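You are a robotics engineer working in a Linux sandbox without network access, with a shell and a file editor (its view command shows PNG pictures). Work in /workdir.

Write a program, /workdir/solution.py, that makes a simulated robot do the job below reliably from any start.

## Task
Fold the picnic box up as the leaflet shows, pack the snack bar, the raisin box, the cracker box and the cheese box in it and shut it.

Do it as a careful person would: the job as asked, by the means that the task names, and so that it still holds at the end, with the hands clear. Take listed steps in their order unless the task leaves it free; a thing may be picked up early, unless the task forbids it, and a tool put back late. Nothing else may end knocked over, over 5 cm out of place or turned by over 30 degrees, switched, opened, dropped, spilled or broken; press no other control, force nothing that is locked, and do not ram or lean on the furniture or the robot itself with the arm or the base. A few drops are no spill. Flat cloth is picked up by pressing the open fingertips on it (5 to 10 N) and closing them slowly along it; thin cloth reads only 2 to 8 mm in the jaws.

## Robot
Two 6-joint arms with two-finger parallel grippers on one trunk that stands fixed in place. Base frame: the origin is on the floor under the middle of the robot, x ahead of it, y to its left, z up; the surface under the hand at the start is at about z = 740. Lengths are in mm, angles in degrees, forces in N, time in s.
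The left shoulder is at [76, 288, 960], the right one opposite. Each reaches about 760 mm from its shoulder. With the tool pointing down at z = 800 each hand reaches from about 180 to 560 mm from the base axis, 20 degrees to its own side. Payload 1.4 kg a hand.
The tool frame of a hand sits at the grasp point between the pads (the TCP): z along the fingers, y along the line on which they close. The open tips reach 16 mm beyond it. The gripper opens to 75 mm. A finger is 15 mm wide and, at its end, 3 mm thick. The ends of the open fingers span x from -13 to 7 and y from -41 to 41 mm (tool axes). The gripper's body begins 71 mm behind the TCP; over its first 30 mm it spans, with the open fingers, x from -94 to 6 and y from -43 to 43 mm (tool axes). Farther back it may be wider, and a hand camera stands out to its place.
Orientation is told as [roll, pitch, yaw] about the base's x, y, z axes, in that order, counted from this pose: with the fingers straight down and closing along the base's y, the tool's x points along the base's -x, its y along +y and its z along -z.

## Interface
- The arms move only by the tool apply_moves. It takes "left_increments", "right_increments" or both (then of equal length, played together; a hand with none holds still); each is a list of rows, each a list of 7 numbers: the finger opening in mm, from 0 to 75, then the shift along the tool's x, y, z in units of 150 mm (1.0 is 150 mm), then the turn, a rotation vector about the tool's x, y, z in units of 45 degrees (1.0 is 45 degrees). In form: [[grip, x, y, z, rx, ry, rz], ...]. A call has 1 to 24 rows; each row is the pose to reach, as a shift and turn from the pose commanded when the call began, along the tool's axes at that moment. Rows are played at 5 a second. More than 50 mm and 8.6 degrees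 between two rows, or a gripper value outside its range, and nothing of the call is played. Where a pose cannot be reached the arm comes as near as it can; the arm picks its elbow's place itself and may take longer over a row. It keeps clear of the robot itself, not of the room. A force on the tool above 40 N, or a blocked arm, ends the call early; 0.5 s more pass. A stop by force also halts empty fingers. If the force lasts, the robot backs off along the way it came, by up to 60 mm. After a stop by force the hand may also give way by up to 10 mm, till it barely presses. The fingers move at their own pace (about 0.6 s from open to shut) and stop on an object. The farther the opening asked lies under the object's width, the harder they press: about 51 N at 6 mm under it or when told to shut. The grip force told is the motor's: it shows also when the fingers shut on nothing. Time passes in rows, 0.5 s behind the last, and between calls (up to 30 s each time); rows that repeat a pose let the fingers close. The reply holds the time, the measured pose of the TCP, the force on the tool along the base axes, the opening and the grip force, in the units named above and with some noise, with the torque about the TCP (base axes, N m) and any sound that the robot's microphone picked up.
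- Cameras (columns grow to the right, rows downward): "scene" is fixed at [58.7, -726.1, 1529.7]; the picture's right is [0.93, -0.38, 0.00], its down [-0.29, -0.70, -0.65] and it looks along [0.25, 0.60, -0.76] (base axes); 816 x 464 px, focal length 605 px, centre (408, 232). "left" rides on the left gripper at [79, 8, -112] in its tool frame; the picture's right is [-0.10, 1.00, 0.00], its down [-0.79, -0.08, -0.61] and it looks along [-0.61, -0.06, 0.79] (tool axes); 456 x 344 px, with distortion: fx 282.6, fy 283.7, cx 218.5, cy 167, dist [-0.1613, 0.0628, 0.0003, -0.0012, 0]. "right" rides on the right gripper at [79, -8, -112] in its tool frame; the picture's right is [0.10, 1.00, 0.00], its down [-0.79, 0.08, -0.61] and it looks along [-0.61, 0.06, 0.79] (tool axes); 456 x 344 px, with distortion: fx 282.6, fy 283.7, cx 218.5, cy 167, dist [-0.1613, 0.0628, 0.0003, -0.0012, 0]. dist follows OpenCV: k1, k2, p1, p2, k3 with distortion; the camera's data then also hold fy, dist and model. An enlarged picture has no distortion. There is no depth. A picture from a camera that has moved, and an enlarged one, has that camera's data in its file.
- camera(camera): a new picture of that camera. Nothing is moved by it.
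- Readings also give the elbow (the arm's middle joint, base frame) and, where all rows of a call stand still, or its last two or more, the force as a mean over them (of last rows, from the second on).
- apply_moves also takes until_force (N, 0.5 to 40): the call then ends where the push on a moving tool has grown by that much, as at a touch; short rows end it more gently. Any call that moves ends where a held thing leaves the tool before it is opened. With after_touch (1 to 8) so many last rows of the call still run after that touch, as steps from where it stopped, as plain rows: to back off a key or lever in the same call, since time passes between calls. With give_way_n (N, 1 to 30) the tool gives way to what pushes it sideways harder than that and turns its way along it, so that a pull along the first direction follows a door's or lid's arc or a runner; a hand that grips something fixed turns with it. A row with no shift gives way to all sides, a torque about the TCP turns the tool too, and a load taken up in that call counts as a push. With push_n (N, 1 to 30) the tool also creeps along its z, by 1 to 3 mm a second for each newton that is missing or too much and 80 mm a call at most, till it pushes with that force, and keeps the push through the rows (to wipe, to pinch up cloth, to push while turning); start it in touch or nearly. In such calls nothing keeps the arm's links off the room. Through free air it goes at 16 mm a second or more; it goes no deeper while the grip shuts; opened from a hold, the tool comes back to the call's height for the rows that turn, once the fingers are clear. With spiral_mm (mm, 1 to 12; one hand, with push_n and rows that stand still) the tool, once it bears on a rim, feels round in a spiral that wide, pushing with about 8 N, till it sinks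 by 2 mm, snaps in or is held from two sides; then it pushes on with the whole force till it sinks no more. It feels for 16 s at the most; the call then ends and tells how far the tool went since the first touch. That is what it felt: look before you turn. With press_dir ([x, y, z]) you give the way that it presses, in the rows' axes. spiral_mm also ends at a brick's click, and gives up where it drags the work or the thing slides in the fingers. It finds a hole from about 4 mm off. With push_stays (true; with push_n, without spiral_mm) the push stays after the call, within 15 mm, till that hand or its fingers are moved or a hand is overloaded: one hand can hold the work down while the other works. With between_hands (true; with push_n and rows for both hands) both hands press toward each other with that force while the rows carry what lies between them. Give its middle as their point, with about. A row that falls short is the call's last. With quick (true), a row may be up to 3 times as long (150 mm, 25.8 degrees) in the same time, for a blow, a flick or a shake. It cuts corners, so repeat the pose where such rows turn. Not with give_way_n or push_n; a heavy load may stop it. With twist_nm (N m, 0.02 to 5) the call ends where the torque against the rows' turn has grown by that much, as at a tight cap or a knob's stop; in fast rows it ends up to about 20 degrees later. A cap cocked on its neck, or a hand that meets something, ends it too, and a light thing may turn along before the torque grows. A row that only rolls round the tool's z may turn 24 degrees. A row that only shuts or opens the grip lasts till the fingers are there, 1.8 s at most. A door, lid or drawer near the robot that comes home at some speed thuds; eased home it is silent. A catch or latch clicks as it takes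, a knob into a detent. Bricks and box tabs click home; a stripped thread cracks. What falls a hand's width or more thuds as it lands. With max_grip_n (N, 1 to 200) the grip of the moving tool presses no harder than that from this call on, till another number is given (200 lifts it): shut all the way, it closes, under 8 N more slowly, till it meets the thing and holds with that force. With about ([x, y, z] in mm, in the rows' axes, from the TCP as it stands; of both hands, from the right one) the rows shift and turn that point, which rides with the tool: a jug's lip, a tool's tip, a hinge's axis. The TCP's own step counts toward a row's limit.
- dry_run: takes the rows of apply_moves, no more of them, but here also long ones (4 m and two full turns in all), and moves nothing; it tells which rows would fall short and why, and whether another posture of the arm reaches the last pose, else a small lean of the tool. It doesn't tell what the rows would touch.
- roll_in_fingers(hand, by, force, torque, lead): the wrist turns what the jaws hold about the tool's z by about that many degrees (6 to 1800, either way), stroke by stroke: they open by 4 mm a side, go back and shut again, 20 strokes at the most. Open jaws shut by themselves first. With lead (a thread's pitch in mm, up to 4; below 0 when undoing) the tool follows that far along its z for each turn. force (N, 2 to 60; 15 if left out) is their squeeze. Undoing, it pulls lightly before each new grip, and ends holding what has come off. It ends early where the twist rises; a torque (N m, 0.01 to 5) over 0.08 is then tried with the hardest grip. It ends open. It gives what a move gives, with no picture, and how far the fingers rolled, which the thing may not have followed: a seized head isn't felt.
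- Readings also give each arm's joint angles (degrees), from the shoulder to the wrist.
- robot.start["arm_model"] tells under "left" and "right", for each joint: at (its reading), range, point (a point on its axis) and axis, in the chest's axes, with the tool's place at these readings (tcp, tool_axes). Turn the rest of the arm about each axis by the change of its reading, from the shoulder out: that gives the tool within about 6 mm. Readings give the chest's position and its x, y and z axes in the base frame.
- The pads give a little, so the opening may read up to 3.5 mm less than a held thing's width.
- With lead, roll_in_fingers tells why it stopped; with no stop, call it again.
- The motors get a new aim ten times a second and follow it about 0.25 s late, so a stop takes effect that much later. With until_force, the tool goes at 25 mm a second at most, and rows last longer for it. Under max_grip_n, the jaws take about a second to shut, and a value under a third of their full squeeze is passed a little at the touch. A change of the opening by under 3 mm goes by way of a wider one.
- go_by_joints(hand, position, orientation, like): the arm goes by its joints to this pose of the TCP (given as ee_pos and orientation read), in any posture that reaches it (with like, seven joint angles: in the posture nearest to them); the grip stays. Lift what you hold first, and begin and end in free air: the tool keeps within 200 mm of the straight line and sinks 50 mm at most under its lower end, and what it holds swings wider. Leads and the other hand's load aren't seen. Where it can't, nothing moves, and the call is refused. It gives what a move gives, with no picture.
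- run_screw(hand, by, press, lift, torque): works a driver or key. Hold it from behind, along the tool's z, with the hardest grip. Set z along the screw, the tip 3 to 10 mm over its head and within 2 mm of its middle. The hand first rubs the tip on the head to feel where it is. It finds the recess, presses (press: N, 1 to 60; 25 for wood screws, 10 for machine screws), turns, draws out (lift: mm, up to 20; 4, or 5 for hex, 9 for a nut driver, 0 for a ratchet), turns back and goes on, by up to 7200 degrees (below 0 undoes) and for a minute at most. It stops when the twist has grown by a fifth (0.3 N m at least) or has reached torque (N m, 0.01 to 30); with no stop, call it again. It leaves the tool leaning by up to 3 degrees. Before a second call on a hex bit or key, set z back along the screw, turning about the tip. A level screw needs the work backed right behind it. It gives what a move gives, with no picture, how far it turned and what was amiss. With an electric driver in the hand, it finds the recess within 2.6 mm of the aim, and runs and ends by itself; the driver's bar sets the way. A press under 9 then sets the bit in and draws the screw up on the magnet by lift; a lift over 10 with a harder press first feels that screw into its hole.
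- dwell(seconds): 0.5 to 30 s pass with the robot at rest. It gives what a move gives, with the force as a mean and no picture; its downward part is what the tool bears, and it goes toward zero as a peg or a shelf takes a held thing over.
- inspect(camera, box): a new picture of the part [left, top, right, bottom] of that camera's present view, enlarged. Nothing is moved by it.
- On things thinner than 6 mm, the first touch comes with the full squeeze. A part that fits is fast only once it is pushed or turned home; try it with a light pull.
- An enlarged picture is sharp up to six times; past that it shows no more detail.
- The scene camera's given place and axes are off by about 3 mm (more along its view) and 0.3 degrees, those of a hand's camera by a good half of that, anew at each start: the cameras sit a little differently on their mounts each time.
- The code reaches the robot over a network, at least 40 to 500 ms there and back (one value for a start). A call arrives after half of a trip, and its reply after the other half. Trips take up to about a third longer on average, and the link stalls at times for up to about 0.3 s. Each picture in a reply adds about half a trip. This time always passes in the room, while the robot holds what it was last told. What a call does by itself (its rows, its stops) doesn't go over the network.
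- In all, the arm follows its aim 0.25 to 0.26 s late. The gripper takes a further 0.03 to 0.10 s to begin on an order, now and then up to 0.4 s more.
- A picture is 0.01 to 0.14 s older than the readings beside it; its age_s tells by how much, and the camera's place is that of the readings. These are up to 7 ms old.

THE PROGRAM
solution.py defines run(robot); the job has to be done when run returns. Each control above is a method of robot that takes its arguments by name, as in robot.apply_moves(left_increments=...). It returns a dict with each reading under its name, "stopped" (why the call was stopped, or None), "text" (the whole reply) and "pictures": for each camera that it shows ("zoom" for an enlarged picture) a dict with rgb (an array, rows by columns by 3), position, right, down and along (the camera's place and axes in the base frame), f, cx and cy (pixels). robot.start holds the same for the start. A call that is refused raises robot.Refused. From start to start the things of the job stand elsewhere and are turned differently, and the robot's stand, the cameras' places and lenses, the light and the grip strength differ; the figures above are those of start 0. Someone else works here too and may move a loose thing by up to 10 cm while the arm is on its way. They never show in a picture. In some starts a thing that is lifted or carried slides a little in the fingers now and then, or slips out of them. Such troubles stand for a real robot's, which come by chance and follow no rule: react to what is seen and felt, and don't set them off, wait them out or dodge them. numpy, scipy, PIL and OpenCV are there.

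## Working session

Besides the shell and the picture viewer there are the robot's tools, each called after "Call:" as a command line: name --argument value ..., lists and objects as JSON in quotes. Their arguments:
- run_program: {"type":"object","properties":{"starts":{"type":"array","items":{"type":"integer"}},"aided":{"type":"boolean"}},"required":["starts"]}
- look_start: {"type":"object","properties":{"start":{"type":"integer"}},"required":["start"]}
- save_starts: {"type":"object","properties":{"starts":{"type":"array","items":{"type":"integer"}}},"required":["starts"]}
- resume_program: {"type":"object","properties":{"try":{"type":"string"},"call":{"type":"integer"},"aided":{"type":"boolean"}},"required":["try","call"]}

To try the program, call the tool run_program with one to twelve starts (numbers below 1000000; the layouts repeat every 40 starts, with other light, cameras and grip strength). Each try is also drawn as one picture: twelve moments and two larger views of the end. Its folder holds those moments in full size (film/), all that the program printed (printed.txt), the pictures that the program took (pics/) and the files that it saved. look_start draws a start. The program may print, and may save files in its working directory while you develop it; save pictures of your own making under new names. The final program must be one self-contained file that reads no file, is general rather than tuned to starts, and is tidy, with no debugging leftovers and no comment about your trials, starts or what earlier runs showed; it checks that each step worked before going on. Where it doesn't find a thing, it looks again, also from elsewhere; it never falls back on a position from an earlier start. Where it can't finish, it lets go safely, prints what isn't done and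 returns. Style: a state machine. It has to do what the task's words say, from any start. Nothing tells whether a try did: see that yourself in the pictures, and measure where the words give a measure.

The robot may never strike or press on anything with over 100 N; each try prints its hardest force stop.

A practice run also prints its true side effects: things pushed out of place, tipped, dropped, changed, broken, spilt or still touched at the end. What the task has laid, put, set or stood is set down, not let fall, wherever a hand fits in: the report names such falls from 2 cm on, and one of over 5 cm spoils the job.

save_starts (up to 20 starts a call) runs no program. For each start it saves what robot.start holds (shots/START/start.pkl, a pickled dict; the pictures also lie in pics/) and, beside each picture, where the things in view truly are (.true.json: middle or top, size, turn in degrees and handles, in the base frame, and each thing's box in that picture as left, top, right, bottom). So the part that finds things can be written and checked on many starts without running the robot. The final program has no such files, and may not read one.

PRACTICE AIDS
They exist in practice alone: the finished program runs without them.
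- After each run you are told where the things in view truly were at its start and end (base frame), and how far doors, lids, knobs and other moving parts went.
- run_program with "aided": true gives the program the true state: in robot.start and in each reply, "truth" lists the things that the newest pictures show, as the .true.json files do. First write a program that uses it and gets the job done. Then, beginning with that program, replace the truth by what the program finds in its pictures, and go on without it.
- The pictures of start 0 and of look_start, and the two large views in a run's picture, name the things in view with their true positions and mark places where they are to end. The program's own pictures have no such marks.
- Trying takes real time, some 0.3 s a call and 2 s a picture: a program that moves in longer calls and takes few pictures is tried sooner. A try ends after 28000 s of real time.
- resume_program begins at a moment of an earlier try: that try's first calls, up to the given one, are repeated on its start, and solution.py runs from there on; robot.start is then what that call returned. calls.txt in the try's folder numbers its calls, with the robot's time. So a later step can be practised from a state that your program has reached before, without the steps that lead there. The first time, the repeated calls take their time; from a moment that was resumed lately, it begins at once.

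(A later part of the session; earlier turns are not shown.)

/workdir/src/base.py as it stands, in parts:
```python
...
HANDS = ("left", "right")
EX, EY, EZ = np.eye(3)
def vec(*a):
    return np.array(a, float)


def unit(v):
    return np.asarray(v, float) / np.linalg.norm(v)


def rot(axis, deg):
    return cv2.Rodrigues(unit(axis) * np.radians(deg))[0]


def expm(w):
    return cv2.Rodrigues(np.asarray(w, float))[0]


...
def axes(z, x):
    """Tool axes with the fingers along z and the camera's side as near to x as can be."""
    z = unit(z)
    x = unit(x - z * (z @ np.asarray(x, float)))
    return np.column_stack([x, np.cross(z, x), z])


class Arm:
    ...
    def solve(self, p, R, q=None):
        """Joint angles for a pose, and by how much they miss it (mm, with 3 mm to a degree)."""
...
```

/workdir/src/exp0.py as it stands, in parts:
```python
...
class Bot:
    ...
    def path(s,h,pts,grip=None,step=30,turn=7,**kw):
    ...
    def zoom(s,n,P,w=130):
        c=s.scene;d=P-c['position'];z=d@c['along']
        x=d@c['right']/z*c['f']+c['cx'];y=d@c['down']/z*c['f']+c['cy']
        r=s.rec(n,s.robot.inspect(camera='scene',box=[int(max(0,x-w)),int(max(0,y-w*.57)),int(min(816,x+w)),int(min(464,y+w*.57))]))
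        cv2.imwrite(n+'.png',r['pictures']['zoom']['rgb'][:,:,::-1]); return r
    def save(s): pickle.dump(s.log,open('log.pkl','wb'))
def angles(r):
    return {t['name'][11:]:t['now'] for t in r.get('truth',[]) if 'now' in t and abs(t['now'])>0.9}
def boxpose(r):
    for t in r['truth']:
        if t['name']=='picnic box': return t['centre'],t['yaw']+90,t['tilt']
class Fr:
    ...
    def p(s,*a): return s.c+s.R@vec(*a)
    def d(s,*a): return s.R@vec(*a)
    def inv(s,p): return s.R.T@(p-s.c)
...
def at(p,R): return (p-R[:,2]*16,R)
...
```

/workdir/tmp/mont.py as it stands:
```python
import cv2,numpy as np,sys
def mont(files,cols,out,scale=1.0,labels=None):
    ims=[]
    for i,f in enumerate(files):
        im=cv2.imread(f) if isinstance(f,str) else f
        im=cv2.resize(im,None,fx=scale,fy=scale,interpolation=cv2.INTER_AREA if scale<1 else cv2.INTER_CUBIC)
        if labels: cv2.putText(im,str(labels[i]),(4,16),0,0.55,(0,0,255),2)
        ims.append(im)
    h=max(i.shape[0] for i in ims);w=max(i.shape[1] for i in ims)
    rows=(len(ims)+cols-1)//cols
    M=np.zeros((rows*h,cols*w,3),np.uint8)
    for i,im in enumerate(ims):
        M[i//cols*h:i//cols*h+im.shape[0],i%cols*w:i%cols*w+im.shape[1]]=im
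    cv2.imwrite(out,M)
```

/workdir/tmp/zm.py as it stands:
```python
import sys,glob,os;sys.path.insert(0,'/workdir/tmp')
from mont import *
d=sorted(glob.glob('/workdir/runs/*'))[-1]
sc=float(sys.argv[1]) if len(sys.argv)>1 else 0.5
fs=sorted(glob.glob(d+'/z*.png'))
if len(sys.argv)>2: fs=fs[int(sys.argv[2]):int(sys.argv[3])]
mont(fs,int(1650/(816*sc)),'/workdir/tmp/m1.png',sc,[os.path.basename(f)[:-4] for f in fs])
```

Call:
resume_program --try "008_start0" --call 27 --aided true

```text
start 0: the program ran to its end; ended at 126 s after 25 calls; force stops 1, the hardest at 40 N; side effects: picnic is still touched; picnic left inner is still touched; picture: runs/018_start0/film.png
truly, at the start (base frame, mm): picnic box middle [345.0, -52.0, 741.0], turned -88.0 degrees; snack bar middle [372.0, 305.0, 750.0], turned 10.0 degrees; picnic box inside top [349.0, -52.0, 743.0], turned -88.0 degrees; cracker box middle [448.0, -316.0, 768.0], turned -113.0 degrees; cheese box middle [322.0, -456.0, 765.0], turned -31.0 degrees; picnic box left outer wall middle [341.0, 88.0, 741.0], turned to 0.0 degrees (shut 90.0, open 0.0); picnic box right inner wall middle [351.0, -261.0, 741.0], turned to 0.0 degrees (shut 90.0, open 0.0); picnic box left wall top middle [340.0, 123.0, 741.0], turned to 0.0 degrees (shut 90.0, open 0.0); picnic box right wall top middle [350.0, -227.0, 741.0], turned to 0.0 degrees (shut 90.0, open 0.0); picnic box left inner wall middle [339.0, 157.0, 741.0], turned to 0.0 degrees (shut 90.0, open 0.0); picnic box left front ear middle [245.0, 80.0, 741.0], turned to -0.0 degrees (shut 90.0, open 0.0); picnic box right outer wall middle [349.0, -192.0, 741.0], turned to 0.0 degrees (shut 90.0, open 0.0); picnic box right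 front ear middle [253.0, -189.0, 741.0], turned to -0.0 degrees (shut 90.0, open 0.0); picnic box left back ear middle [438.0, 86.0, 741.0], turned to 0.0 degrees (shut 90.0, open 0.0); picnic box right back ear middle [446.0, -184.0, 741.0], turned to 0.0 degrees (shut 90.0, open 0.0); picnic box front wall middle [248.0, -55.0, 741.0], turned to 0.0 degrees (shut 90.0, open 0.0)
truly, at the end (base frame, mm): picnic box middle [344.0, -54.0, 741.0], turned -89.0 degrees; snack bar middle [372.0, 305.0, 750.0], turned 10.0 degrees; picnic box inside top [348.0, -54.0, 743.0], turned -89.0 degrees; raisin box middle [223.0, 159.0, 768.0], turned -116.0 degrees; cracker box middle [448.0, -316.0, 768.0], turned -113.0 degrees; cheese box middle [322.0, -456.0, 765.0], turned -31.0 degrees; picnic box left wall top middle [341.0, 80.0, 803.0], turned to -1.7 degrees (shut 90.0, open 0.0); picnic box left inner wall middle [341.0, 101.0, 829.0], turned to -17.0 degrees (shut 90.0, open 0.0); picnic box left outer wall middle [342.0, 66.0, 771.0], turned to 67.6 degrees (shut 90.0, open 0.0); picnic box right outer wall middle [348.0, -194.0, 742.0], turned to 0.0 degrees (shut 90.0, open 0.0); picnic box back wall middle [443.0, -52.0, 741.0], turned to 0.0 degrees (shut 90.0, open 0.0); picnic box front wall middle [247.0, -56.0, 742.0], turned to 0.1 degrees (shut 90.0, open 0.0); picnic box left front ear middle [245.0, 78.0, 742.0], turned to -0.0 degrees (shut 90.0, open 0.0); picnic box left back ear middle [438.0, 83.0, 742.0], turned to 0.0 degrees (shut 90.0, open 0.0); picnic box right back ear middle [444.0, -187.0, 742.0], turned to 0.0 degrees (shut 90.0, open 0.0); picnic box right wall top middle [348.0, -229.0, 742.0], turned to -0.0 degrees (shut 90.0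, open 0.0)
truly, parts that move: picnic box left outer wall turns from 90 (shut) to 0 (open) degrees: 0 at the start, 0 to 128.6 on the way, 67.6 at the end; picnic box right inner wall turns from 90 (shut) to 0 (open) degrees: 0 at the start, 0 to 0 on the way, -0 at the end; picnic box left wall top turns from 90 (shut) to 0 (open) degrees: 0 at the start, -15.7 to 9.1 on the way, -1.7 at the end; picnic box right wall top turns from 90 (shut) to 0 (open) degrees: 0 at the start, 0 to 0 on the way, -0 at the end; picnic box left inner wall turns from 90 (shut) to 0 (open) degrees: 0 at the start, -34.6 to 8.2 on the way, -17 at the end; picnic box left front ear turns from 90 (shut) to 0 (open) degrees: -0 at the start, -0 to -0 on the way, -0 at the end; picnic box right outer wall turns from 90 (shut) to 0 (open) degrees: 0 at the start, 0 to 0 on the way, 0 at the end; picnic box right front ear turns from 90 (shut) to 0 (open) degrees: -0 at the start, -0 to -0 on the way, 0 at the end
in [12.3, 7.3, 6.5] [ 2.  2. -2.] ([345.0, -51.0, 741.0], 2.0, 0)
push30 [26.4, 9.1, 8.2] [-1.  1. -2.] ([345.0, -51.0, 741.0], 2.0, 0)
  off [13.6, 3.2, 3.0] [-3. -2.  1.] ([345.0, -51.0, 741.0], 2.0, 0)
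push45 [39.7, 8.0, 7.2] [-1. -0. -1.] ([345.0, -51.0, 741.0], 2.0, 0)
  off [16.9, 1.4, 1.4] [-2. -1.  1.] ([345.0, -51.0, 741.0], 2.0, 0)
push60 [53.7, 6.2, 5.0] [-1.  1. -1.] ([345.0, -51.0, 741.0], 2.0, 0)
  off [23.9, 1.3, 1.4] [ 3.  0. -2.] ([345.0, -51.0, 741.0], 2.0, 0)
push75 [68.9, 4.1, 2.9] [-3.  3.  0.] ([345.0, -51.0, 741.0], 2.0, 0)
  off [31.5, 1.3, 1.4] [-2. -1.  1.] ([345.0, -51.0, 741.0], 2.0, 0)
push90 [80.0, 1.3, 1.3] [-2.  4.  1.] ([345.0, -52.0, 741.0], 2.0, 0)
  off [38.0, 1.1, 1.1] [ 0. -1.  2.] ([345.0, -52.0, 741.0], 2.0, 0)
push100 [90.0, -6.0, -7.1] [-3.  4. 13.] ([345.0, -54.0, 741.0], 1.0, 0)
  off [42.6, 0, 0] [0. 0. 1.] ([345.0, -54.0, 741.0], 1.0, 0)
push120 [115.3, -15.7, -34.6] [-3.  1.  6.] ([344.0, -54.0, 741.0], 1.0, 0)
  off [56.7, -1.2, -11.8] [ 1. -0.  2.] ([344.0, -54.0, 741.0], 1.0, 0)
push135 [128.6, -8.4, -31.4] [-2.  3.  4.] ([344.0, -54.0, 741.0], 1.0, 0)
  off [67.8, -1.7, -17.0] [ 5. -2. -2.] ([344.0, -54.0, 741.0], 1.0, 0)
later [67.6, -1.7, -17.0] [ 1.  0. -1.] ([344.0, -54.0, 741.0], 1.0, 0)
later [67.6, -1.7, -17.0] [ 1.  0. -0.] ([344.0, -54.0, 741.0], 1.0, 0)
later [67.6, -1.7, -17.0] [-0. -0. -0.] ([344.0, -54.0, 741.0], 1.0, 0)
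```

```bash
cd /workdir
cat runs/018_start0/calls.txt | tr '\n' ';'; python3 tmp/zm.py 0.6
```

```text
1 2.8 s apply_moves;2 2.9 s inspect;3 5.3 s apply_moves;4 6.7 s apply_moves;5 8.9 s apply_moves;6 9.0 s inspect;7 10.3 s apply_moves;8 11.3 s apply_moves;9 12.5 s apply_moves;10 12.6 s inspect;11 14.4 s apply_moves;12 16.1 s apply_moves;13 17.6 s apply_moves;14 19.8 s apply_moves;15 19.9 s inspect;16 21.1 s apply_moves;17 22.1 s apply_moves;18 23.3 s apply_moves;19 23.5 s inspect;20 25.3 s apply_moves;21 26.9 s apply_moves;22 28.3 s apply_moves;23 30.2 s apply_moves;24 30.3 s inspect;25 32.8 s apply_moves;26 33.8 s apply_moves;27 35.0 s apply_moves;28 35.1 s camera;29 37.1 s apply_moves;30 38.9 s apply_moves;31 41.3 s apply_moves;32 44.3 s apply_moves;33 48.1 s apply_moves;34 51.6 s apply_moves;35 51.6 s inspect;36 55.5 s apply_moves;37 59.5 s apply_moves;38 63.3 s apply_moves;39 67.7 s apply_moves;40 67.8 s inspect;41 71.6 s apply_moves;42 75.3 s apply_moves;43 79.2 s apply_moves;44 83.2 s apply_moves;45 83.2 s inspect;46 87.1 s apply_moves;47 90.5 s apply_moves;48 94.3 s apply_moves;49 104.9 s dwell;50 115.5 s dwell;51 126.1 s dwell;52 126.2 s inspect;
```

View /workdir/tmp/m1.png

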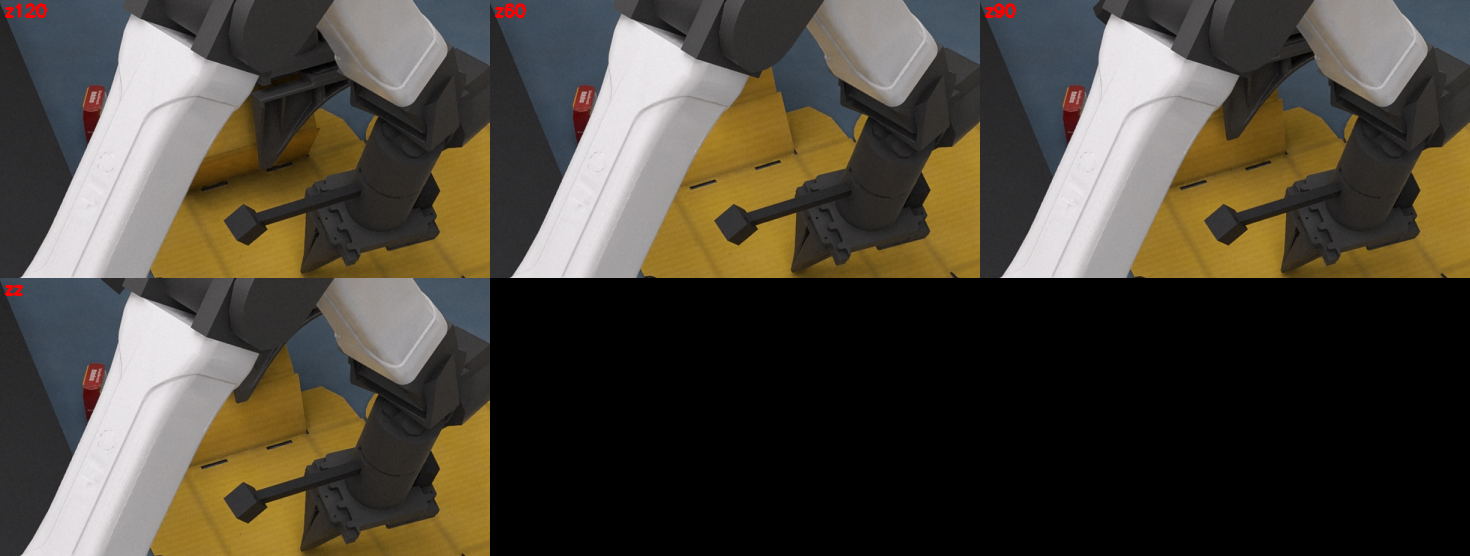

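```bash
cd /workdir; cat > src/e1.py <<'E'
def run(robot):
    b=Bot(robot); r=robot.camera(camera='scene'); b.scene=r['pictures']['scene']; F=Fr(r)
    G=[40]
    def P(th,rad,tilt=45):
        R=axes(F.d(0,-np.tan(np.radians(tilt)),-1),F.d(-1,0,0)); t=np.radians(th)
        return (F.p(0,108+rad*np.cos(t),1.5+rad*np.sin(t))-16*R[:,2]-R[:,1]*G[0]/2,R)
    def show(n):
        a=angles(b.r); print(n,[a.get('left '+k,0) for k in('outer wall','wall top','inner wall')],np.round(b.r['left_wrist_force']),boxpose(b.r)[0][:2])
    RL=axes(F.d(0,0.5,-1),F.d(-1,0,0))
    b.cmd['left']=P(8,90,42.6)
    b.path('left',[P(8,150),P(8,160,45)],step=15); show('free')
    b.path('right',[at(F.p(0,-30,20),RL),at(F.p(0,-85,15),RL)],grip=0); b.path('right',[at(F.p(0,-85,-8),RL)],step=4)
    G[0]=0
    b.path('left',[P(8,160),P(8,115,50)],grip=0)
    def fold(th,wait,name):
        tl=lambda a: np.interp(a,[0,60,100,180],[50,45,25,10]); rd=lambda a: np.interp(a,[0,70,110,180],[115,100,55,50])
        A=list(np.arange(10,th,10))+[th]
        b.path('left',[P(a,rd(a),tl(a)) for a in A],step=15)
        if wait: b.r=robot.dwell(seconds=wait)
        show(name)
        if th>140: b.zoom(f'z{th}',F.p(0,110,50))
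        b.path('left',[P(a,rd(a),tl(a)) for a in A[::-1]],step=15); show('   off')
    fold(80,0,'80'); fold(80,0,'80 again'); fold(80,25,'80 held')
    fold(120,0,'120'); fold(150,0,'150'); fold(172,0,'172'); fold(185,0,'185');fold(185,20,'185 held')
    b.zoom('zz',F.p(0,110,50))
    b.save()
E
cat src/base.py src/exp0.py src/e1.py > solution.py
```

```text
(no output)
```

Call:
resume_program --try "018_start0" --call 37 --aided true

```text
start 0: the program ran to its end; ended at 199 s after 36 calls; force stops 0; side effects: picnic is still touched; picture: runs/019_start0/film.png
truly, at the start (base frame, mm): picnic box middle [345.0, -52.0, 741.0], turned -88.0 degrees; snack bar middle [372.0, 305.0, 750.0], turned 10.0 degrees; picnic box inside top [349.0, -52.0, 743.0], turned -88.0 degrees; cracker box middle [448.0, -316.0, 768.0], turned -113.0 degrees; cheese box middle [322.0, -456.0, 765.0], turned -31.0 degrees; picnic box left outer wall middle [341.0, 88.0, 741.0], turned to 0.0 degrees (shut 90.0, open 0.0); picnic box right inner wall middle [351.0, -261.0, 741.0], turned to 0.0 degrees (shut 90.0, open 0.0); picnic box left wall top middle [340.0, 123.0, 741.0], turned to 0.0 degrees (shut 90.0, open 0.0); picnic box right wall top middle [350.0, -227.0, 741.0], turned to 0.0 degrees (shut 90.0, open 0.0); picnic box left inner wall middle [339.0, 157.0, 741.0], turned to 0.0 degrees (shut 90.0, open 0.0); picnic box left front ear middle [245.0, 80.0, 741.0], turned to -0.0 degrees (shut 90.0, open 0.0); picnic box right outer wall middle [349.0, -192.0, 741.0], turned to 0.0 degrees (shut 90.0, open 0.0); picnic box right front ear middle [253.0, -189.0, 741.0], turned to -0.0 degrees (shut 90.0, open 0.0); picnic box left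 back ear middle [438.0, 86.0, 741.0], turned to 0.0 degrees (shut 90.0, open 0.0); picnic box right back ear middle [446.0, -184.0, 741.0], turned to 0.0 degrees (shut 90.0, open 0.0); picnic box front wall middle [248.0, -55.0, 741.0], turned to 0.0 degrees (shut 90.0, open 0.0)
truly, at the end (base frame, mm): picnic box middle [343.0, -43.0, 741.0], turned -89.0 degrees; snack bar middle [372.0, 305.0, 750.0], turned 10.0 degrees; picnic box inside top [347.0, -43.0, 743.0], turned -89.0 degrees; raisin box middle [223.0, 159.0, 768.0], turned -116.0 degrees; cracker box middle [448.0, -316.0, 768.0], turned -113.0 degrees; cheese box middle [322.0, -456.0, 765.0], turned -31.0 degrees; picnic box right outer wall middle [347.0, -183.0, 742.0], turned to 0.0 degrees (shut 90.0, open 0.0); picnic box left inner wall middle [338.0, 153.0, 791.0], turned to 0.9 degrees (shut 90.0, open 0.0); picnic box left wall top middle [339.0, 123.0, 774.0], turned to 0.8 degrees (shut 90.0, open 0.0); picnic box right wall top middle [347.0, -218.0, 742.0], turned to -0.0 degrees (shut 90.0, open 0.0); picnic box left outer wall middle [340.0, 93.0, 757.0], turned to 28.9 degrees (shut 90.0, open 0.0); picnic box right back ear middle [443.0, -176.0, 742.0], turned to 0.0 degrees (shut 90.0, open 0.0); picnic box right front ear middle [250.0, -180.0, 742.0], turned to 0.0 degrees (shut 90.0, open 0.0); picnic box right inner wall middle [348.0, -252.0, 742.0], turned to -0.0 degrees (shut 90.0, open 0.0); picnic box back wall middle [441.0, -41.0, 741.0], turned to 0.0 degrees (shut 90.0, open 0.0); picnic box left front ear middle [243.0, 89.0, 742.0], turned to -0.0 degrees (shut 90.0, open 0.0)
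truly, parts that move: picnic box left outer wall turns from 90 (shut) to 0 (open) degrees: 0 at the start, 0 to 68.9 on the way, 28.9 at the end; picnic box right inner wall turns from 90 (shut) to 0 (open) degrees: 0 at the start, 0 to 0 on the way, -0 at the end; picnic box left wall top turns from 90 (shut) to 0 (open) degrees: 0 at the start, 0 to 9.1 on the way, 0.8 at the end; picnic box right wall top turns from 90 (shut) to 0 (open) degrees: 0 at the start, 0 to 0 on the way, -0 at the end; picnic box left inner wall turns from 90 (shut) to 0 (open) degrees: 0 at the start, 0 to 8.2 on the way, 0.9 at the end; picnic box left front ear turns from 90 (shut) to 0 (open) degrees: -0 at the start, -0 to -0 on the way, -0 at the end; picnic box right outer wall turns from 90 (shut) to 0 (open) degrees: 0 at the start, 0 to 0 on the way, 0 at the end; picnic box right front ear turns from 90 (shut) to 0 (open) degrees: -0 at the start, -0 to -0 on the way, 0 at the end
free [30.1, 1.1, 1.2] [ 3. -1. -1.] [345.0, -51.0]
80 [29.0, 1.0, 1.1] [-3.  4.  0.] [344.0, -48.0]
   off [29.0, 1.0, 1.1] [ 0. -0.  2.] [344.0, -48.0]
80 again [29.0, 1.0, 1.1] [-3.  3. -0.] [344.0, -47.0]
   off [29.0, 1.0, 1.1] [ 3. -1. -0.] [344.0, -47.0]
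80 held [29.0, 0, 1.0] [-0. -0.  0.] [344.0, -46.0]
   off [29.0, 0, 1.0] [ 1. -0.  1.] [344.0, -46.0]
120 [29.0, 0, 0] [-5.  6.  0.] [344.0, -46.0]
   off [29.0, 0, 1.0] [-4.  1.  1.] [344.0, -45.0]
150 [29.0, 0, 0] [ 6. -6. -1.] [344.0, -45.0]
   off [29.0, 0, 1.0] [-1. -0.  2.] [344.0, -45.0]
172 [29.0, 0, 0] [ 1. -0.  1.] [344.0, -45.0]
   off [29.0, 0, 1.0] [-0. -1.  2.] [343.0, -45.0]
185 [29.0, 0, 0] [ 0. -1.  0.] [343.0, -44.0]
   off [29.0, 0, 1.0] [1. 0. 2.] [343.0, -44.0]
185 held [28.9, 0, 0] [ 0.  0. -0.] [343.0, -43.0]
   off [28.9, 0, 0] [ 1. -1.  1.] [343.0, -43.0]
```

```bash
cd /workdir; sed -i "/b.cmd\['left'\]=P(8,90,42.6)/d" src/e1.py; cat src/base.py src/exp0.py src/e1.py > solution.py
```

```text
(no output)
```

Call:
resume_program --try "018_start0" --call 38 --aided true

```text
start 0: the program ran to its end; ended at 196 s after 34 calls; force stops 4, the hardest at 54 N; side effects: none; picture: runs/020_start0/film.png
truly, at the start (base frame, mm): picnic box middle [345.0, -52.0, 741.0], turned -88.0 degrees; snack bar middle [372.0, 305.0, 750.0], turned 10.0 degrees; picnic box inside top [349.0, -52.0, 743.0], turned -88.0 degrees; cracker box middle [448.0, -316.0, 768.0], turned -113.0 degrees; cheese box middle [322.0, -456.0, 765.0], turned -31.0 degrees; picnic box left outer wall middle [341.0, 88.0, 741.0], turned to 0.0 degrees (shut 90.0, open 0.0); picnic box right inner wall middle [351.0, -261.0, 741.0], turned to 0.0 degrees (shut 90.0, open 0.0); picnic box left wall top middle [340.0, 123.0, 741.0], turned to 0.0 degrees (shut 90.0, open 0.0); picnic box right wall top middle [350.0, -227.0, 741.0], turned to 0.0 degrees (shut 90.0, open 0.0); picnic box left inner wall middle [339.0, 157.0, 741.0],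 turned to 0.0 degrees (shut 90.0, open 0.0); picnic box left front ear middle [245.0, 80.0, 741.0], turned to -0.0 degrees (shut 90.0, open 0.0); picnic box right outer wall middle [349.0, -192.0, 741.0], turned to 0.0 degrees (shut 90.0, open 0.0); picnic box right front ear middle [253.0, -189.0, 741.0], turned to -0.0 degrees (shut 90.0, open 0.0); picnic box left back ear middle [438.0, 86.0, 741.0], turned to 0.0 degrees (shut 90.0, open 0.0); picnic box right back ear middle [446.0, -184.0, 741.0], turned to 0.0 degrees (shut 90.0, open 0.0); picnic box front wall middle [248.0, -55.0, 741.0], turned to 0.0 degrees (shut 90.0, open 0.0)
truly, at the end (base frame, mm): picnic box middle [345.0, -98.0, 742.0], turned -83.0 degrees; snack bar middle [372.0, 305.0, 750.0], turned 10.0 degrees; picnic box inside top [349.0, -97.0, 743.0], turned -83.0 degrees; raisin box middle [223.0, 159.0, 768.0], turned -116.0 degrees; cracker box middle [449.0, -317.0, 768.0], turned -111.0 degrees; cheese box middle [322.0, -456.0, 765.0], turned -31.0 degrees; picnic box right outer wall middle [361.0, -237.0, 742.0], turned to 0.1 degrees (shut 90.0, open 0.0); picnic box front wall middle [248.0, -109.0, 742.0], turned to 0.1 degrees (shut 90.0, open 0.0); picnic box back wall middle [442.0, -87.0, 742.0], turned to -0.0 degrees (shut 90.0, open 0.0); picnic box right front ear middle [264.0, -243.0, 742.0], turned to 0.1 degrees (shut 90.0, open 0.0); picnic box right wall top middle [365.0, -272.0, 742.0], turned to -0.0 degrees (shut 90.0, open 0.0); picnic box right back ear middle [456.0, -221.0, 742.0], turned to 0.0 degrees (shut 90.0, open 0.0); picnic box left outer wall middle [332.0, 14.0, 773.0], turned to 82.5 degrees (shut 90.0, open 0.0); picnic box left back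 ear middle [426.0, 47.0, 742.0], turned to 0.3 degrees (shut 90.0, open 0.0); picnic box left wall top middle [332.0, 18.0, 807.0], turned to 0.2 degrees (shut 90.0, open 0.0); picnic box right inner wall middle [369.0, -306.0, 742.0], turned to -0.0 degrees (shut 90.0, open 0.0)
truly, parts that move: picnic box left outer wall turns from 90 (shut) to 0 (open) degrees: 0 at the start, 0 to 142.1 on the way, 82.5 at the end; picnic box right inner wall turns from 90 (shut) to 0 (open) degrees: 0 at the start, -0.1 to 0 on the way, -0 at the end; picnic box left wall top turns from 90 (shut) to 0 (open) degrees: 0 at the start, -0.6 to 4.1 on the way, 0.2 at the end; picnic box right wall top turns from 90 (shut) to 0 (open) degrees: 0 at the start, -0.1 to 0 on the way, -0 at the end; picnic box left inner wall turns from 90 (shut) to 0 (open) degrees: 0 at the start, -0.4 to 2.9 on the way, 0.2 at the end; picnic box left front ear turns from 90 (shut) to 0 (open) degrees: -0 at the start, -0 to 0.1 on the way, 0.1 at the end; picnic box right outer wall turns from 90 (shut) to 0 (open) degrees: 0 at the start, 0 to 0.2 on the way, 0.1 at the end; picnic box right front ear turns from 90 (shut) to 0 (open) degrees: -0 at the start, -0 to 0.1 on the way, 0.1 at the end
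free [22.9, 0, 0] [ 3.  1. -3.] [345.0, -51.0]
80 [78.4, 3.4, 2.7] [-4.  2.  1.] [344.0, -49.0]
   off [35.9, 1.3, 1.4] [-2. -1.  1.] [344.0, -49.0]
80 again [79.0, 2.8, 1.9] [-3.  2.  1.] [344.0, -49.0]
   off [38.1, 1.3, 1.4] [-4. -2.  2.] [344.0, -49.0]
80 held [78.6, 2.6, 1.8] [-0.  1.  0.] [344.0, -48.0]
   off [43.2, 1.4, 1.4] [-1. -1.  1.] [344.0, -48.0]
120 [117.8, 1.4, 1.3] [-3.  4.  1.] [344.0, -47.0]
   off [57.2, 1.2, 1.1] [-2. -1.  2.] [344.0, -47.0]
150 [142.1, 0, 0] [ 3.  6. 18.] [344.0, -47.0]
   off [74.5, 0, 0] [-2. -1.  2.] [344.0, -47.0]
STOP stopped in row 4 (left hand): the force on the tool passed i []
172 [141.4, 0, 0] [ 2.  4. 15.] [344.0, -47.0]
STOP stopped in row 3 (left hand): the force on the tool passed i []
   off [141.0, 0, 0] [ 1.  3. 13.] [343.0, -47.0]
STOP stopped in row 15 (left hand): the force on the tool passed  []
185 [140.5, 0, 0] [2. 1. 5.] [342.0, -58.0]
STOP stopped in row 4 (left hand): the force on the tool passed i []
   off [140.6, 0, 0] [ 4. -0.  7.] [341.0, -60.0]
185 held [107.1, 0, 0] [-1.  4. 12.] [345.0, -97.0]
   off [82.5, 0, 0] [-2. -1.  1.] [345.0, -98.0]
```

```bash
cd /workdir
cat tmp/mont.py; cat shots/5/pics/000_left.json; python3 - <<'E'
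import cv2,numpy as np
ims=[cv2.imread(f'/workdir/shots/{s}/pics/000_{h}.png') for s,h in[(0,'left'),(5,'left'),(11,'right'),(17,'left'),(23,'right'),(36,'right')]]
cv2.imwrite('/workdir/tmp/m1.png',np.vstack([np.hstack(ims[:3]),np.hstack(ims[3:])]))
E
```

```text
import cv2,numpy as np,sys
def mont(files,cols,out,scale=1.0,labels=None):
    ims=[]
    for i,f in enumerate(files):
        im=cv2.imread(f) if isinstance(f,str) else f
        im=cv2.resize(im,None,fx=scale,fy=scale,interpolation=cv2.INTER_AREA if scale<1 else cv2.INTER_CUBIC)
        if labels: cv2.putText(im,str(labels[i]),(4,16),0,0.55,(0,0,255),2)
        ims.append(im)
    h=max(i.shape[0] for i in ims);w=max(i.shape[1] for i in ims)
    rows=(len(ims)+cols-1)//cols
    M=np.zeros((rows*h,cols*w,3),np.uint8)
    for i,im in enumerate(ims):
        M[i//cols*h:i//cols*h+im.shape[0],i%cols*w:i%cols*w+im.shape[1]]=im
    cv2.imwrite(out,M)
{"position": [189.4, 62.3, 1065.4], "right": [0.0987, 0.9951, 0.0052], "down": [0.7863, -0.0813, 0.6124], "along": [0.6099, -0.0563, -0.7905], "f": 282.6, "cx": 218.5, "cy": 167.0, "fy": 283.7, "dist": [-0.1613, 0.0628, 0.0003, -0.0012, 0], "model": "radial", "age_s": 0.053}
```

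View /workdir/tmp/m1.png

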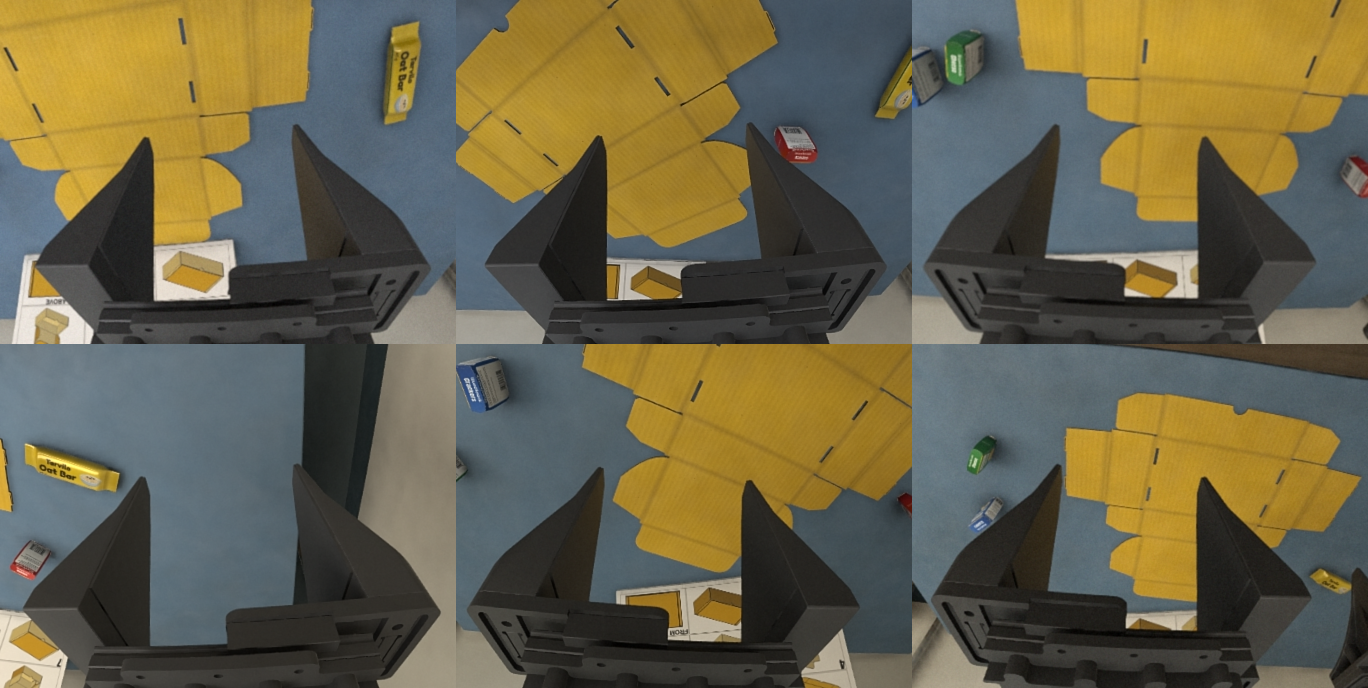

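```bash
cd /workdir; cat > src/model.py <<'E'


TABLE = 740.0
BOARD = 3.0


def blank():
    """The panels of the flat blank: name -> (parent, hinge point, outward direction, outline).

    The box frame has u from the front wall to the lid and v to the left, from the middle of the floor."""
    def both_ways(half):
        return half + [(u, -v) for u, v in half[::-1]]

    ear = [(70, 105), (127, 105), (125, 142), (112, 167), (70, 167)]
    wing = [(133, 96.5), (252, 96.5), (247, 133), (233, 151), (187, 151), (165, 143), (149, 131), (138, 114)]
    panels = {
        "floor": (None, (0, 0), (1, 0), both_ways([(-66.5, 108.2), (66.5, 108.2)])),
        "front": ("floor", (-66.5, 0), (-1, 0), both_ways([(-129, 105), (-66.5, 105)])),
        "back": ("floor", (66.5, 0), (1, 0), both_ways([(66.5, 105), (129.5, 105)])),
        "lid": ("back", (129.5, 0), (1, 0), both_ways([(129.5, 96.5), (259, 96.5)])),
        "tuck": ("lid", (259, 0), (1, 0), both_ways([(259, 92.5), (302, 92.5), (312, 88), (316, 79)])),
    }
    for side, s in (("left", 1), ("right", -1)):
        for name, parent, v0, outline in (
            ("front ear", "front", 105, [(-u, v) for u, v in ear]),
            ("back ear", "back", 105, ear),
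            ("wing", "lid", 96.5, wing),
            ("outer", "floor", 108.2, [(-68, 108.2), (68, 108.2), (68, 171.3), (-68, 171.3)]),
            ("top", side + " outer", 171.3, [(-68, 171.3), (68, 171.3), (68, 178.2), (-68, 178.2)]),
            ("inner", side + " top", 178.2, [(-63.5, 178.2), (63.5, 178.2), (61, 239), (-61, 239)]),
        ):
            panels[side + " " + name] = (parent, (0, s * v0), (0, s), [(u, s * v) for u, v in outline])
    out = {}
    for name, (parent, hinge, way, outline) in panels.items():
        outline = np.array(outline, float)
        if cv2.contourArea(outline.astype(np.float32), oriented=True) < 0:
            outline = outline[::-1]
        out[name] = (parent, vec(*hinge, BOARD / 2), vec(*way, 0), outline)
    return out


PANELS = blank()
NAMES = list(PANELS)


def within(outline, uv, margin=0.0):
    """Which of these points lie in a convex outline, grown by the margin."""
    side = np.roll(outline, -1, 0) - outline
    normal = np.c_[side[:, 1], -side[:, 0]] / np.linalg.norm(side, axis=1)[:, None]
    return (uv @ normal.T - (outline * normal).sum(1) <= margin).all(1)


def cut_edges():
    """Points along the blank's cut edges: panel number, place and outward normal."""
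    rows = []
    for i, name in enumerate(NAMES):
        outline = PANELS[name][3]
        for a, b in zip(outline, np.roll(outline, -1, 0)):
            n = max(1, round(np.linalg.norm(b - a) / 6))
            along = unit(b - a)
            rows += [(i, *(a + (b - a) * (k + 0.5) / n), along[1], -along[0]) for k in range(n)]
    rows = np.array(rows)
    u, v = np.abs(rows[:, 1:3]).T
    free = ~np.any([within(p[3], rows[:, 1:3] + 6 * rows[:, 3:5]) for p in PANELS.values()], 0)
    notch = (rows[:, 1] < -128) & (v < 13)
    tabs = (v > 238) & (u > 19) & (u < 51)
    rows = list(rows[free & ~notch & ~tabs])
    rows += [(NAMES.index("front"), -129 + 10 * np.cos(a), 10 * np.sin(a), -np.cos(a), -np.sin(a)) for a in (-1, -0.5, 0, 0.5, 1)]
    rows = np.array(rows)
    return rows[:, 0].astype(int), rows[:, 1:3], rows[:, 3:5]


EDGE_PANEL, EDGE_AT, EDGE_NORMAL = cut_edges()


class Box:
    """Where the box stands and how far each crease is folded, in degrees."""

    def __init__(self, x, y, yaw, folds=None):
        self.x, self.y, self.yaw = x, y, yaw
        self.folds = dict(folds or {})

    def copy(self):
        return Box(self.x, self.y, self.yaw, self.folds)

    def way(self, u, v, z):
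        return rot(EZ, self.yaw) @ vec(u, v, z)

    def at(self, u, v, z):
        return vec(self.x, self.y, TABLE) + self.way(u, v, z)

    def local(self, p):
        return (p - vec(self.x, self.y, TABLE)) @ rot(EZ, self.yaw)

    def frames(self):
        """For each panel the turn and shift that take its flat points to the base frame."""
        out = {None: (rot(EZ, self.yaw), vec(self.x, self.y, TABLE))}
        for name, (parent, hinge, way, _) in PANELS.items():
            R, t = out[parent]
            fold = expm(vec(way[1], -way[0], 0) * np.radians(self.folds.get(name, 0.0)))
            out[name] = (R @ fold, t + R @ (hinge - fold @ hinge))
        return np.array([out[n][0] for n in NAMES]), np.array([out[n][1] for n in NAMES])
E
cat > tmp/rect.py <<'E'
import sys,json,pickle
exec(open('/workdir/src/base.py').read()+open('/workdir/src/model.py').read())
def truebox(truth):
    T={t['name']:t for t in truth}
    b=T['picnic box']; return Box(b['centre'][0],b['centre'][1],b['yaw']+90)
E
python3 - <<'E'
import json,glob,pickle
for s in (0,36):
  for f in sorted(glob.glob(f'/workdir/shots/{s}/pics/*true.json')):
    T=json.load(open(f)); T=T if isinstance(T,list) else T.get('things',T)
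    print(f,[t['name'][-14:] for t in T])
print(T[0],T[-1])
E
```

```text
/workdir/shots/0/pics/000_left.true.json ['picnic box', 'snack bar', 'nic box inside', 'cracker box', 'cheese box', 'eft outer wall', 'ght inner wall', ' left wall top', 'right wall top', 'eft inner wall', 'left front ear', 'ght outer wall', 'ight front ear', ' left back ear', 'right back ear', 'box front wall']
/workdir/shots/0/pics/000_right.true.json ['picnic box', 'snack bar', 'nic box inside', 'cracker box', 'cheese box', 'eft outer wall', 'ght inner wall', ' left wall top', 'right wall top', 'eft inner wall', 'left front ear', 'ght outer wall', 'ight front ear', ' left back ear', 'right back ear', 'box front wall']
/workdir/shots/0/pics/000_scene.true.json ['picnic box', 'snack bar', 'nic box inside', 'cracker box', 'cheese box', 'eft outer wall', 'ght inner wall', ' left wall top', 'right wall top', 'eft inner wall', 'left front ear', 'ght outer wall', 'ight front ear', ' left back ear', 'right back ear', 'box front wall']
/workdir/shots/36/pics/000_left.true.json ['picnic box', 'snack bar', 'nic box inside', 'raisin box', 'cracker box', 'cheese box', 'eft outer wall', ' left wall top', 'left front ear', 'eft inner wall', ' left back ear', 'box front wall', 'ight front ear', ' box back wall', 'ght outer wall', 'right wall top']
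/workdir/shots/36/pics/000_right.true.json ['picnic box', 'snack bar', 'nic box inside', 'raisin box', 'cracker box', 'cheese box', 'eft outer wall', ' left wall top', 'left front ear', 'eft inner wall', ' left back ear', 'box front wall', 'ight front ear', ' box back wall', 'ght outer wall', 'right wall top']
/workdir/shots/36/pics/000_scene.true.json ['picnic box', 'snack bar', 'nic box inside', 'raisin box', 'cracker box', 'cheese box', 'eft outer wall', ' left wall top', 'left front ear', 'eft inner wall', ' left back ear', 'box front wall', 'ight front ear', ' box back wall', 'ght outer wall', 'right wall top']
{'name': 'picnic box', 'centre': [418.0, 38.0, 741.0], 'size': [216.0, 133.0, 3.0], 'yaw': -93.0, 'tilt': 0, 'foot_top_z': [740.0, 743.0], 'box': [341, 198, 407, 268]} {'name': 'picnic box right wall top', 'centre': [409.0, -137.0, 741.0], 'moves': 'turns', 'axis': [-1.0, 0.05, 0.0], 'pivot': [410.0, -133.0, 741.0], 'now': 0.0, 'shut_open': [90.0, 0.0], 'box': [347, 285, 408, 292]}
```

```bash
cd /workdir; cat > src/view.py <<'E'


class View:
    """One picture with its camera; R takes the base frame to the camera's axes."""

    def __init__(self, picture):
        self.rgb = picture["rgb"]
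        self.R = Rot.from_matrix([picture["right"], picture["down"], picture["along"]]).as_matrix()
        self.p = np.array(picture["position"], float)
        self.f = vec(picture["f"], picture.get("fy", picture["f"]))
        self.centre = vec(picture["cx"], picture["cy"]) - 0.5
        self.dist = np.array(picture.get("dist") or np.zeros(5), float)
        self.size = vec(*self.rgb.shape[1::-1])
        r, g, b = cv2.GaussianBlur(self.rgb.astype(np.float32), (0, 0), 0.7).transpose(2, 0, 1)
        self.light = (r + g + b) / 3
        self.yellow = (r + g) / 2 - b
        self.warm = np.log((r + 6) / (b + 6))
        self.green = np.log((g + 6) / (r + 6))
        self.card = ((self.warm > 0.7) & (self.green > -0.5) & (self.green < -0.08)).astype(np.float32)
        self.table = ((self.warm < -0.22) & (self.green > 0.1)).astype(np.float32)

    def project(self, points, R=None, p=None):
        """Pixels of these points, and which of them lie in the picture."""
        c = (points - (self.p if p is None else p)) @ (self.R if R is None else R).T
        xy = c[:, :2] / np.maximum(c[:, 2:], 1.0)
        r2 = (xy * xy).sum(1, keepdims=True)
        k1, k2, p1, p2, _ = self.dist
        near = np.minimum(r2, 2.0)
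        swirl = 2 * xy[:, :1] * xy[:, 1:] * vec(p1, p2) + (near + 2 * xy * xy) * vec(p2, p1)
        px = (xy * (1 + k1 * near + k2 * near * near) + swirl) * self.f + self.centre
        return px, (c[:, 2] > 20) & (r2[:, 0] < 2) & (px > 2).all(1) & (px < self.size - 3).all(1)

    def rays(self, px):
        K = np.array([[self.f[0], 0, self.centre[0]], [0, self.f[1], self.centre[1]], [0, 0, 1]])
        xy = cv2.undistortPoints(np.asarray(px, float).reshape(-1, 1, 2), K, self.dist).reshape(-1, 2)
        return np.c_[xy, np.ones(len(xy))] @ self.R

    def on_level(self, px, z):
        d = self.rays(px)
        return self.p + d * ((z - self.p[2]) / d[:, 2:])


def sample(image, px):
    px = px.astype(np.float32)
    if px.ndim == 2:
        return image[tuple(np.clip(np.round(px[:, ::-1]).astype(int), 0, np.array(image.shape[:2]) - 1).T)]
    return cv2.remap(image, px[..., 0], px[..., 1], cv2.INTER_LINEAR, borderMode=cv2.BORDER_REPLICATE)


def depth_to_card(origin, points, Rs, ts, skip=None):
    """For the ray to each point, the share of its length at which it first meets a panel."""
    first = np.full(len(points), np.inf)
    for i, name in enumerate(NAMES):
        o, d = (origin - ts[i]) @ Rs[i], (points - origin) @ Rs[i]
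        k = (BOARD / 2 - o[2]) / np.where(np.abs(d[:, 2]) < 1e-6, 1e-6, d[:, 2])
        hit = (k > 0) & within(PANELS[name][3], o[:2] + k[:, None] * d[:, :2], 0.5)
        if skip is not None:
            hit &= skip != i
        first = np.where(hit, np.minimum(first, k), first)
    return first


def find_edges(view, box, reach, R=None, p=None):
    """Look for the box's outline within reach (mm) of where it is expected: panels, flat points, pixels, normals."""
    eye = view.p if p is None else p
    Rs, ts = box.frames()
    Rp, tp = Rs[EDGE_PANEL], ts[EDGE_PANEL]
    above = np.einsum("ij,ij->i", eye - tp, Rp[:, :, 2]) - BOARD / 2
    flat = np.c_[EDGE_AT, np.where(above > 0, BOARD, 0.0)]
    points = np.einsum("nij,nj->ni", Rp, flat) + tp
    out = np.einsum("nij,nj->ni", Rp[:, :, :2], EDGE_NORMAL)
    px, seen = view.project(points, R, p)
    far = np.linalg.norm(points - eye, axis=1)
    along = view.project(points + np.cross(Rp[:, :, 2], out), R, p)[0] - px
    normal = np.c_[along[:, 1], -along[:, 0]] / (np.linalg.norm(along, axis=1)[:, None] + 1e-9)
    across = ((view.project(points + out, R, p)[0] - px) * normal).sum(1)
    normal *= np.sign(across)[:, None]
    scale = view.f[0] / far
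    seen &= np.abs(across) > 0.2 * scale
    seen &= depth_to_card(eye, points, Rs, ts, EDGE_PANEL) > 1 - 4 / far
    seen &= np.isinf(depth_to_card(eye, points + 6 * out, Rs, ts))
    i = np.flatnonzero(seen)
    if len(i) == 0:
        return i, flat[i], px[i], normal[i], scale[i]
    span = np.clip(reach * scale[i], 2.5, 60)[:, None]
    steps = np.arange(-int(span.max()) - 2, int(span.max()) + 3, 1.0)
    line = px[i, None] + normal[i, None] * steps[:, None]
    drop = sample(view.yellow, line - 0.7 * normal[i, None]) - sample(view.yellow, line + 0.7 * normal[i, None])
    beyond = line + normal[i, None] * (3 + 2.2 * scale[i, None, None])
    good = (sample(view.card, line - 2.5 * normal[i, None]) > 0.5) & (sample(view.table, beyond) > 0.5)
    score = np.where(good & (np.abs(steps) <= span), drop * np.exp(-0.5 * (steps / span) ** 2), 0)
    k = np.clip(score.argmax(1), 1, len(steps) - 2)
    a, b, c = (drop[np.arange(len(i)), k + j] for j in (-1, 0, 1))
    shift = steps[k] + np.clip(0.5 * (a - c) / np.minimum(a - 2 * b + c, -1e-3), -1, 1)
    found = score.max(1) > 7
    i, shift = i[found], shift[found]
    return EDGE_PANEL[i], flat[i], px[i] + normal[i] * shift[:, None], normal[i], scale[i]


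def edge_errors(view, edges, frames, R=None, p=None):
    """How far the outline lies from the edges found, in units of what is to be expected."""
    panel, flat, px, normal, scale = edges
    points = np.einsum("nij,nj->ni", frames[0][panel], flat) + frames[1][panel]
    return ((view.project(points, R, p)[0] - px) * normal).sum(1) / np.hypot(0.5, 0.5 * scale)


def settle(errors, x, spread, rounds=3, soft=1.5):
    """Robust least squares of errors(x), with x held to zero by its spread; also gives what is left uncertain."""
    for _ in range(rounds):
        e = errors(x)
        J = np.column_stack([(errors(x + d) - e) / 1e-3 for d in np.eye(len(x)) * 1e-3])
        w = 1 / (1 + (e / soft) ** 2)
        H = J.T @ (J * w[:, None]) + np.diag(1 / spread ** 2)
        x = x - np.linalg.solve(H, J.T @ (w * e) + x / spread ** 2)
    return x, np.sqrt(np.diag(np.linalg.inv(H)))
E
cat > tmp/vis.py <<'E'
import sys,json,pickle,glob,time
exec(''.join(open(f'/workdir/src/{n}.py').read() for n in('base','geo','model','view')))
TN={'front wall':'front','back wall':'back','lid':'lid','tuck flap':'tuck'}
for s_ in HANDS:
    TN.update({s_+' outer wall':s_+' outer',s_+' wall top':s_+' top',s_+' inner wall':s_+' inner',s_+' front ear':s_+' front ear',s_+' back ear':s_+' back ear',s_+' lid wing':s_+' wing',s_+' wing':s_+' wing'})
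def truebox(truth):
    T={t['name']:t for t in truth}
    b=T['picnic box']; B=Box(b['centre'][0],b['centre'][1],b['yaw']+90)
    for n,t in T.items():
        if 'now' in t and n[11:] in TN: B.folds[TN[n[11:]]]=t['now']
    A=[vec(0,0,1.5)];P=[b['centre']]; Rs,ts=Box(0,0,0,B.folds).frames()
    for n,t in T.items():
        if 'now' in t and n[11:] in TN and ('outer' in n or 'top' in n or n[11:] in('front wall','back wall')):
            k=TN[n[11:]]; A.append(Rs[NAMES.index(k)]@PANELS[k][1]+ts[NAMES.index(k)]-vec(0,0,TABLE));P.append(t['pivot'])
    A=np.array(A)[:,:2];P=np.array(P)[:,:2]
    if len(A)>3:
        a=A-A.mean(0);p=P-P.mean(0);yaw=np.arctan2((a[:,0]*p[:,1]-a[:,1]*p[:,0]).sum(),(a*p).sum())
        if abs(np.degrees(yaw)-B.yaw)<1.5:
            B.yaw=np.degrees(yaw);B.x,B.y=P.mean(0)-rot(EZ,B.yaw)[:2,:2]@A.mean(0)
    return B
def shot(s):
    S=pickle.load(open(f'/workdir/shots/{s}/start.pkl','rb'));T=json.load(open(f'/workdir/shots/{s}/pics/000_scene.true.json'))
    return S,(T if isinstance(T,list) else T.get('things',T))
def pnp(v,B,spread=None):
    spread=np.array([20,20,20,5,5,5.]) if spread is None else spread
    x=np.zeros(6);fr=B.frames()
    cam=lambda x:(v.R@expm(np.radians(x[3:])).T,v.p+x[:3])
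    for reach in(30,20,12,6,3,2):
        E=find_edges(v,B,reach,*cam(x))
        if len(E[0])<20: return None
        x,sd=settle(lambda x:edge_errors(v,E,fr,*cam(x)),x,spread,3,max(1.5,reach/2))
    return x,sd,E,edge_errors(v,E,fr,*cam(x)),cam(x)
def draw(v,B,R=None,p=None,E=None,k=1):
    im=cv2.resize(v.rgb[:,:,::-1],None,fx=k,fy=k,interpolation=cv2.INTER_CUBIC).copy();Rs,ts=B.frames()
    for i,n in enumerate(NAMES):
        o=PANELS[n][3];P=np.vstack([np.linspace(a,b,8) for a,b in zip(o,np.roll(o,-1,0))]);px,ok=v.project(np.c_[P,np.full(len(P),3.)]@Rs[i].T+ts[i],R,p)
        q=np.round(((px+.5)*k-.5)*16).astype(np.int32)
        for j in range(len(q)-1):
            if ok[j] and ok[j+1]: cv2.line(im,tuple(map(int,q[j])),tuple(map(int,q[j+1])),(0,0,255),1,cv2.LINE_AA,4)
    if E is not None:
        for q in E[2]: cv2.circle(im,tuple(map(int,np.round((q+.5)*k-.5))),1,(0,255,0),-1)
    return im
E
cat > tmp/t1.py <<'E'
exec(open('/workdir/tmp/vis.py').read())
acc={};ims=[];N=300
M=np.zeros((1000,1000));W=np.zeros((1000,1000))+1e-9
uu,vv=np.meshgrid(np.arange(1000)*.5-160,np.arange(1000)*.5-250)
for s in range(40):
    S,T=shot(s);B=truebox(T)
    for h in HANDS:
        v=View(S['pictures'][h]);o=pnp(v,B)
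        if o is None or len(o[2][0])<90: continue
        x,sd,E,e,(R,p)=o
        tcp=np.array(S[h+'_ee_pos']);t2=p+expm(np.radians(x[3:]))@(tcp-v.p)
        if s<14: print(s,h[0],len(e),'rms',round(np.median(abs(e)),2),'cam',x.round(1),'tcp',(t2-tcp).round(1),'sd',sd[[0,3]].round(2))
        if np.median(abs(e))<.7:
            P=np.c_[uu.ravel(),vv.ravel(),np.full(uu.size,3.)]@rot(EZ,B.yaw).T+B.at(0,0,0);px,ok=v.project(P,R,p)
            px=px.reshape(1000,1000,2);w=ok.reshape(1000,1000)*sample(cv2.erode(cv2.morphologyEx(np.maximum(v.card,v.table),cv2.MORPH_CLOSE,np.ones((7,7))),np.ones((3,3))),px)/np.linalg.norm(P-p,axis=1).reshape(1000,1000)**4*1e10
            M+=w*sample(v.yellow,px);W+=w
im=cv2.cvtColor(np.clip((M/W+50)*1.3,0,255).astype(np.uint8),cv2.COLOR_GRAY2BGR)
np.save('/workdir/tmp/mean.npy',M/W)
for n in NAMES: cv2.polylines(im,[np.round((PANELS[n][3]+[160,250])*2*16).astype(np.int32)],True,(0,0,255),1,cv2.LINE_AA,4)
cv2.imwrite('/workdir/tmp/m1.png',im)
E
time python3 tmp/t1.py
```

```text
Traceback (most recent call last):
  File "/workdir/tmp/t1.py", line 8, in <module>
    v=View(S['pictures'][h]);o=pnp(v,B)
  File "<string>", line 223, in __init__
ValueError: The truth value of an array with more than one element is ambiguous. Use a.any() or a.all()

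real	0m1.547s
user	0m0.582s
sys	0m0.201s
```

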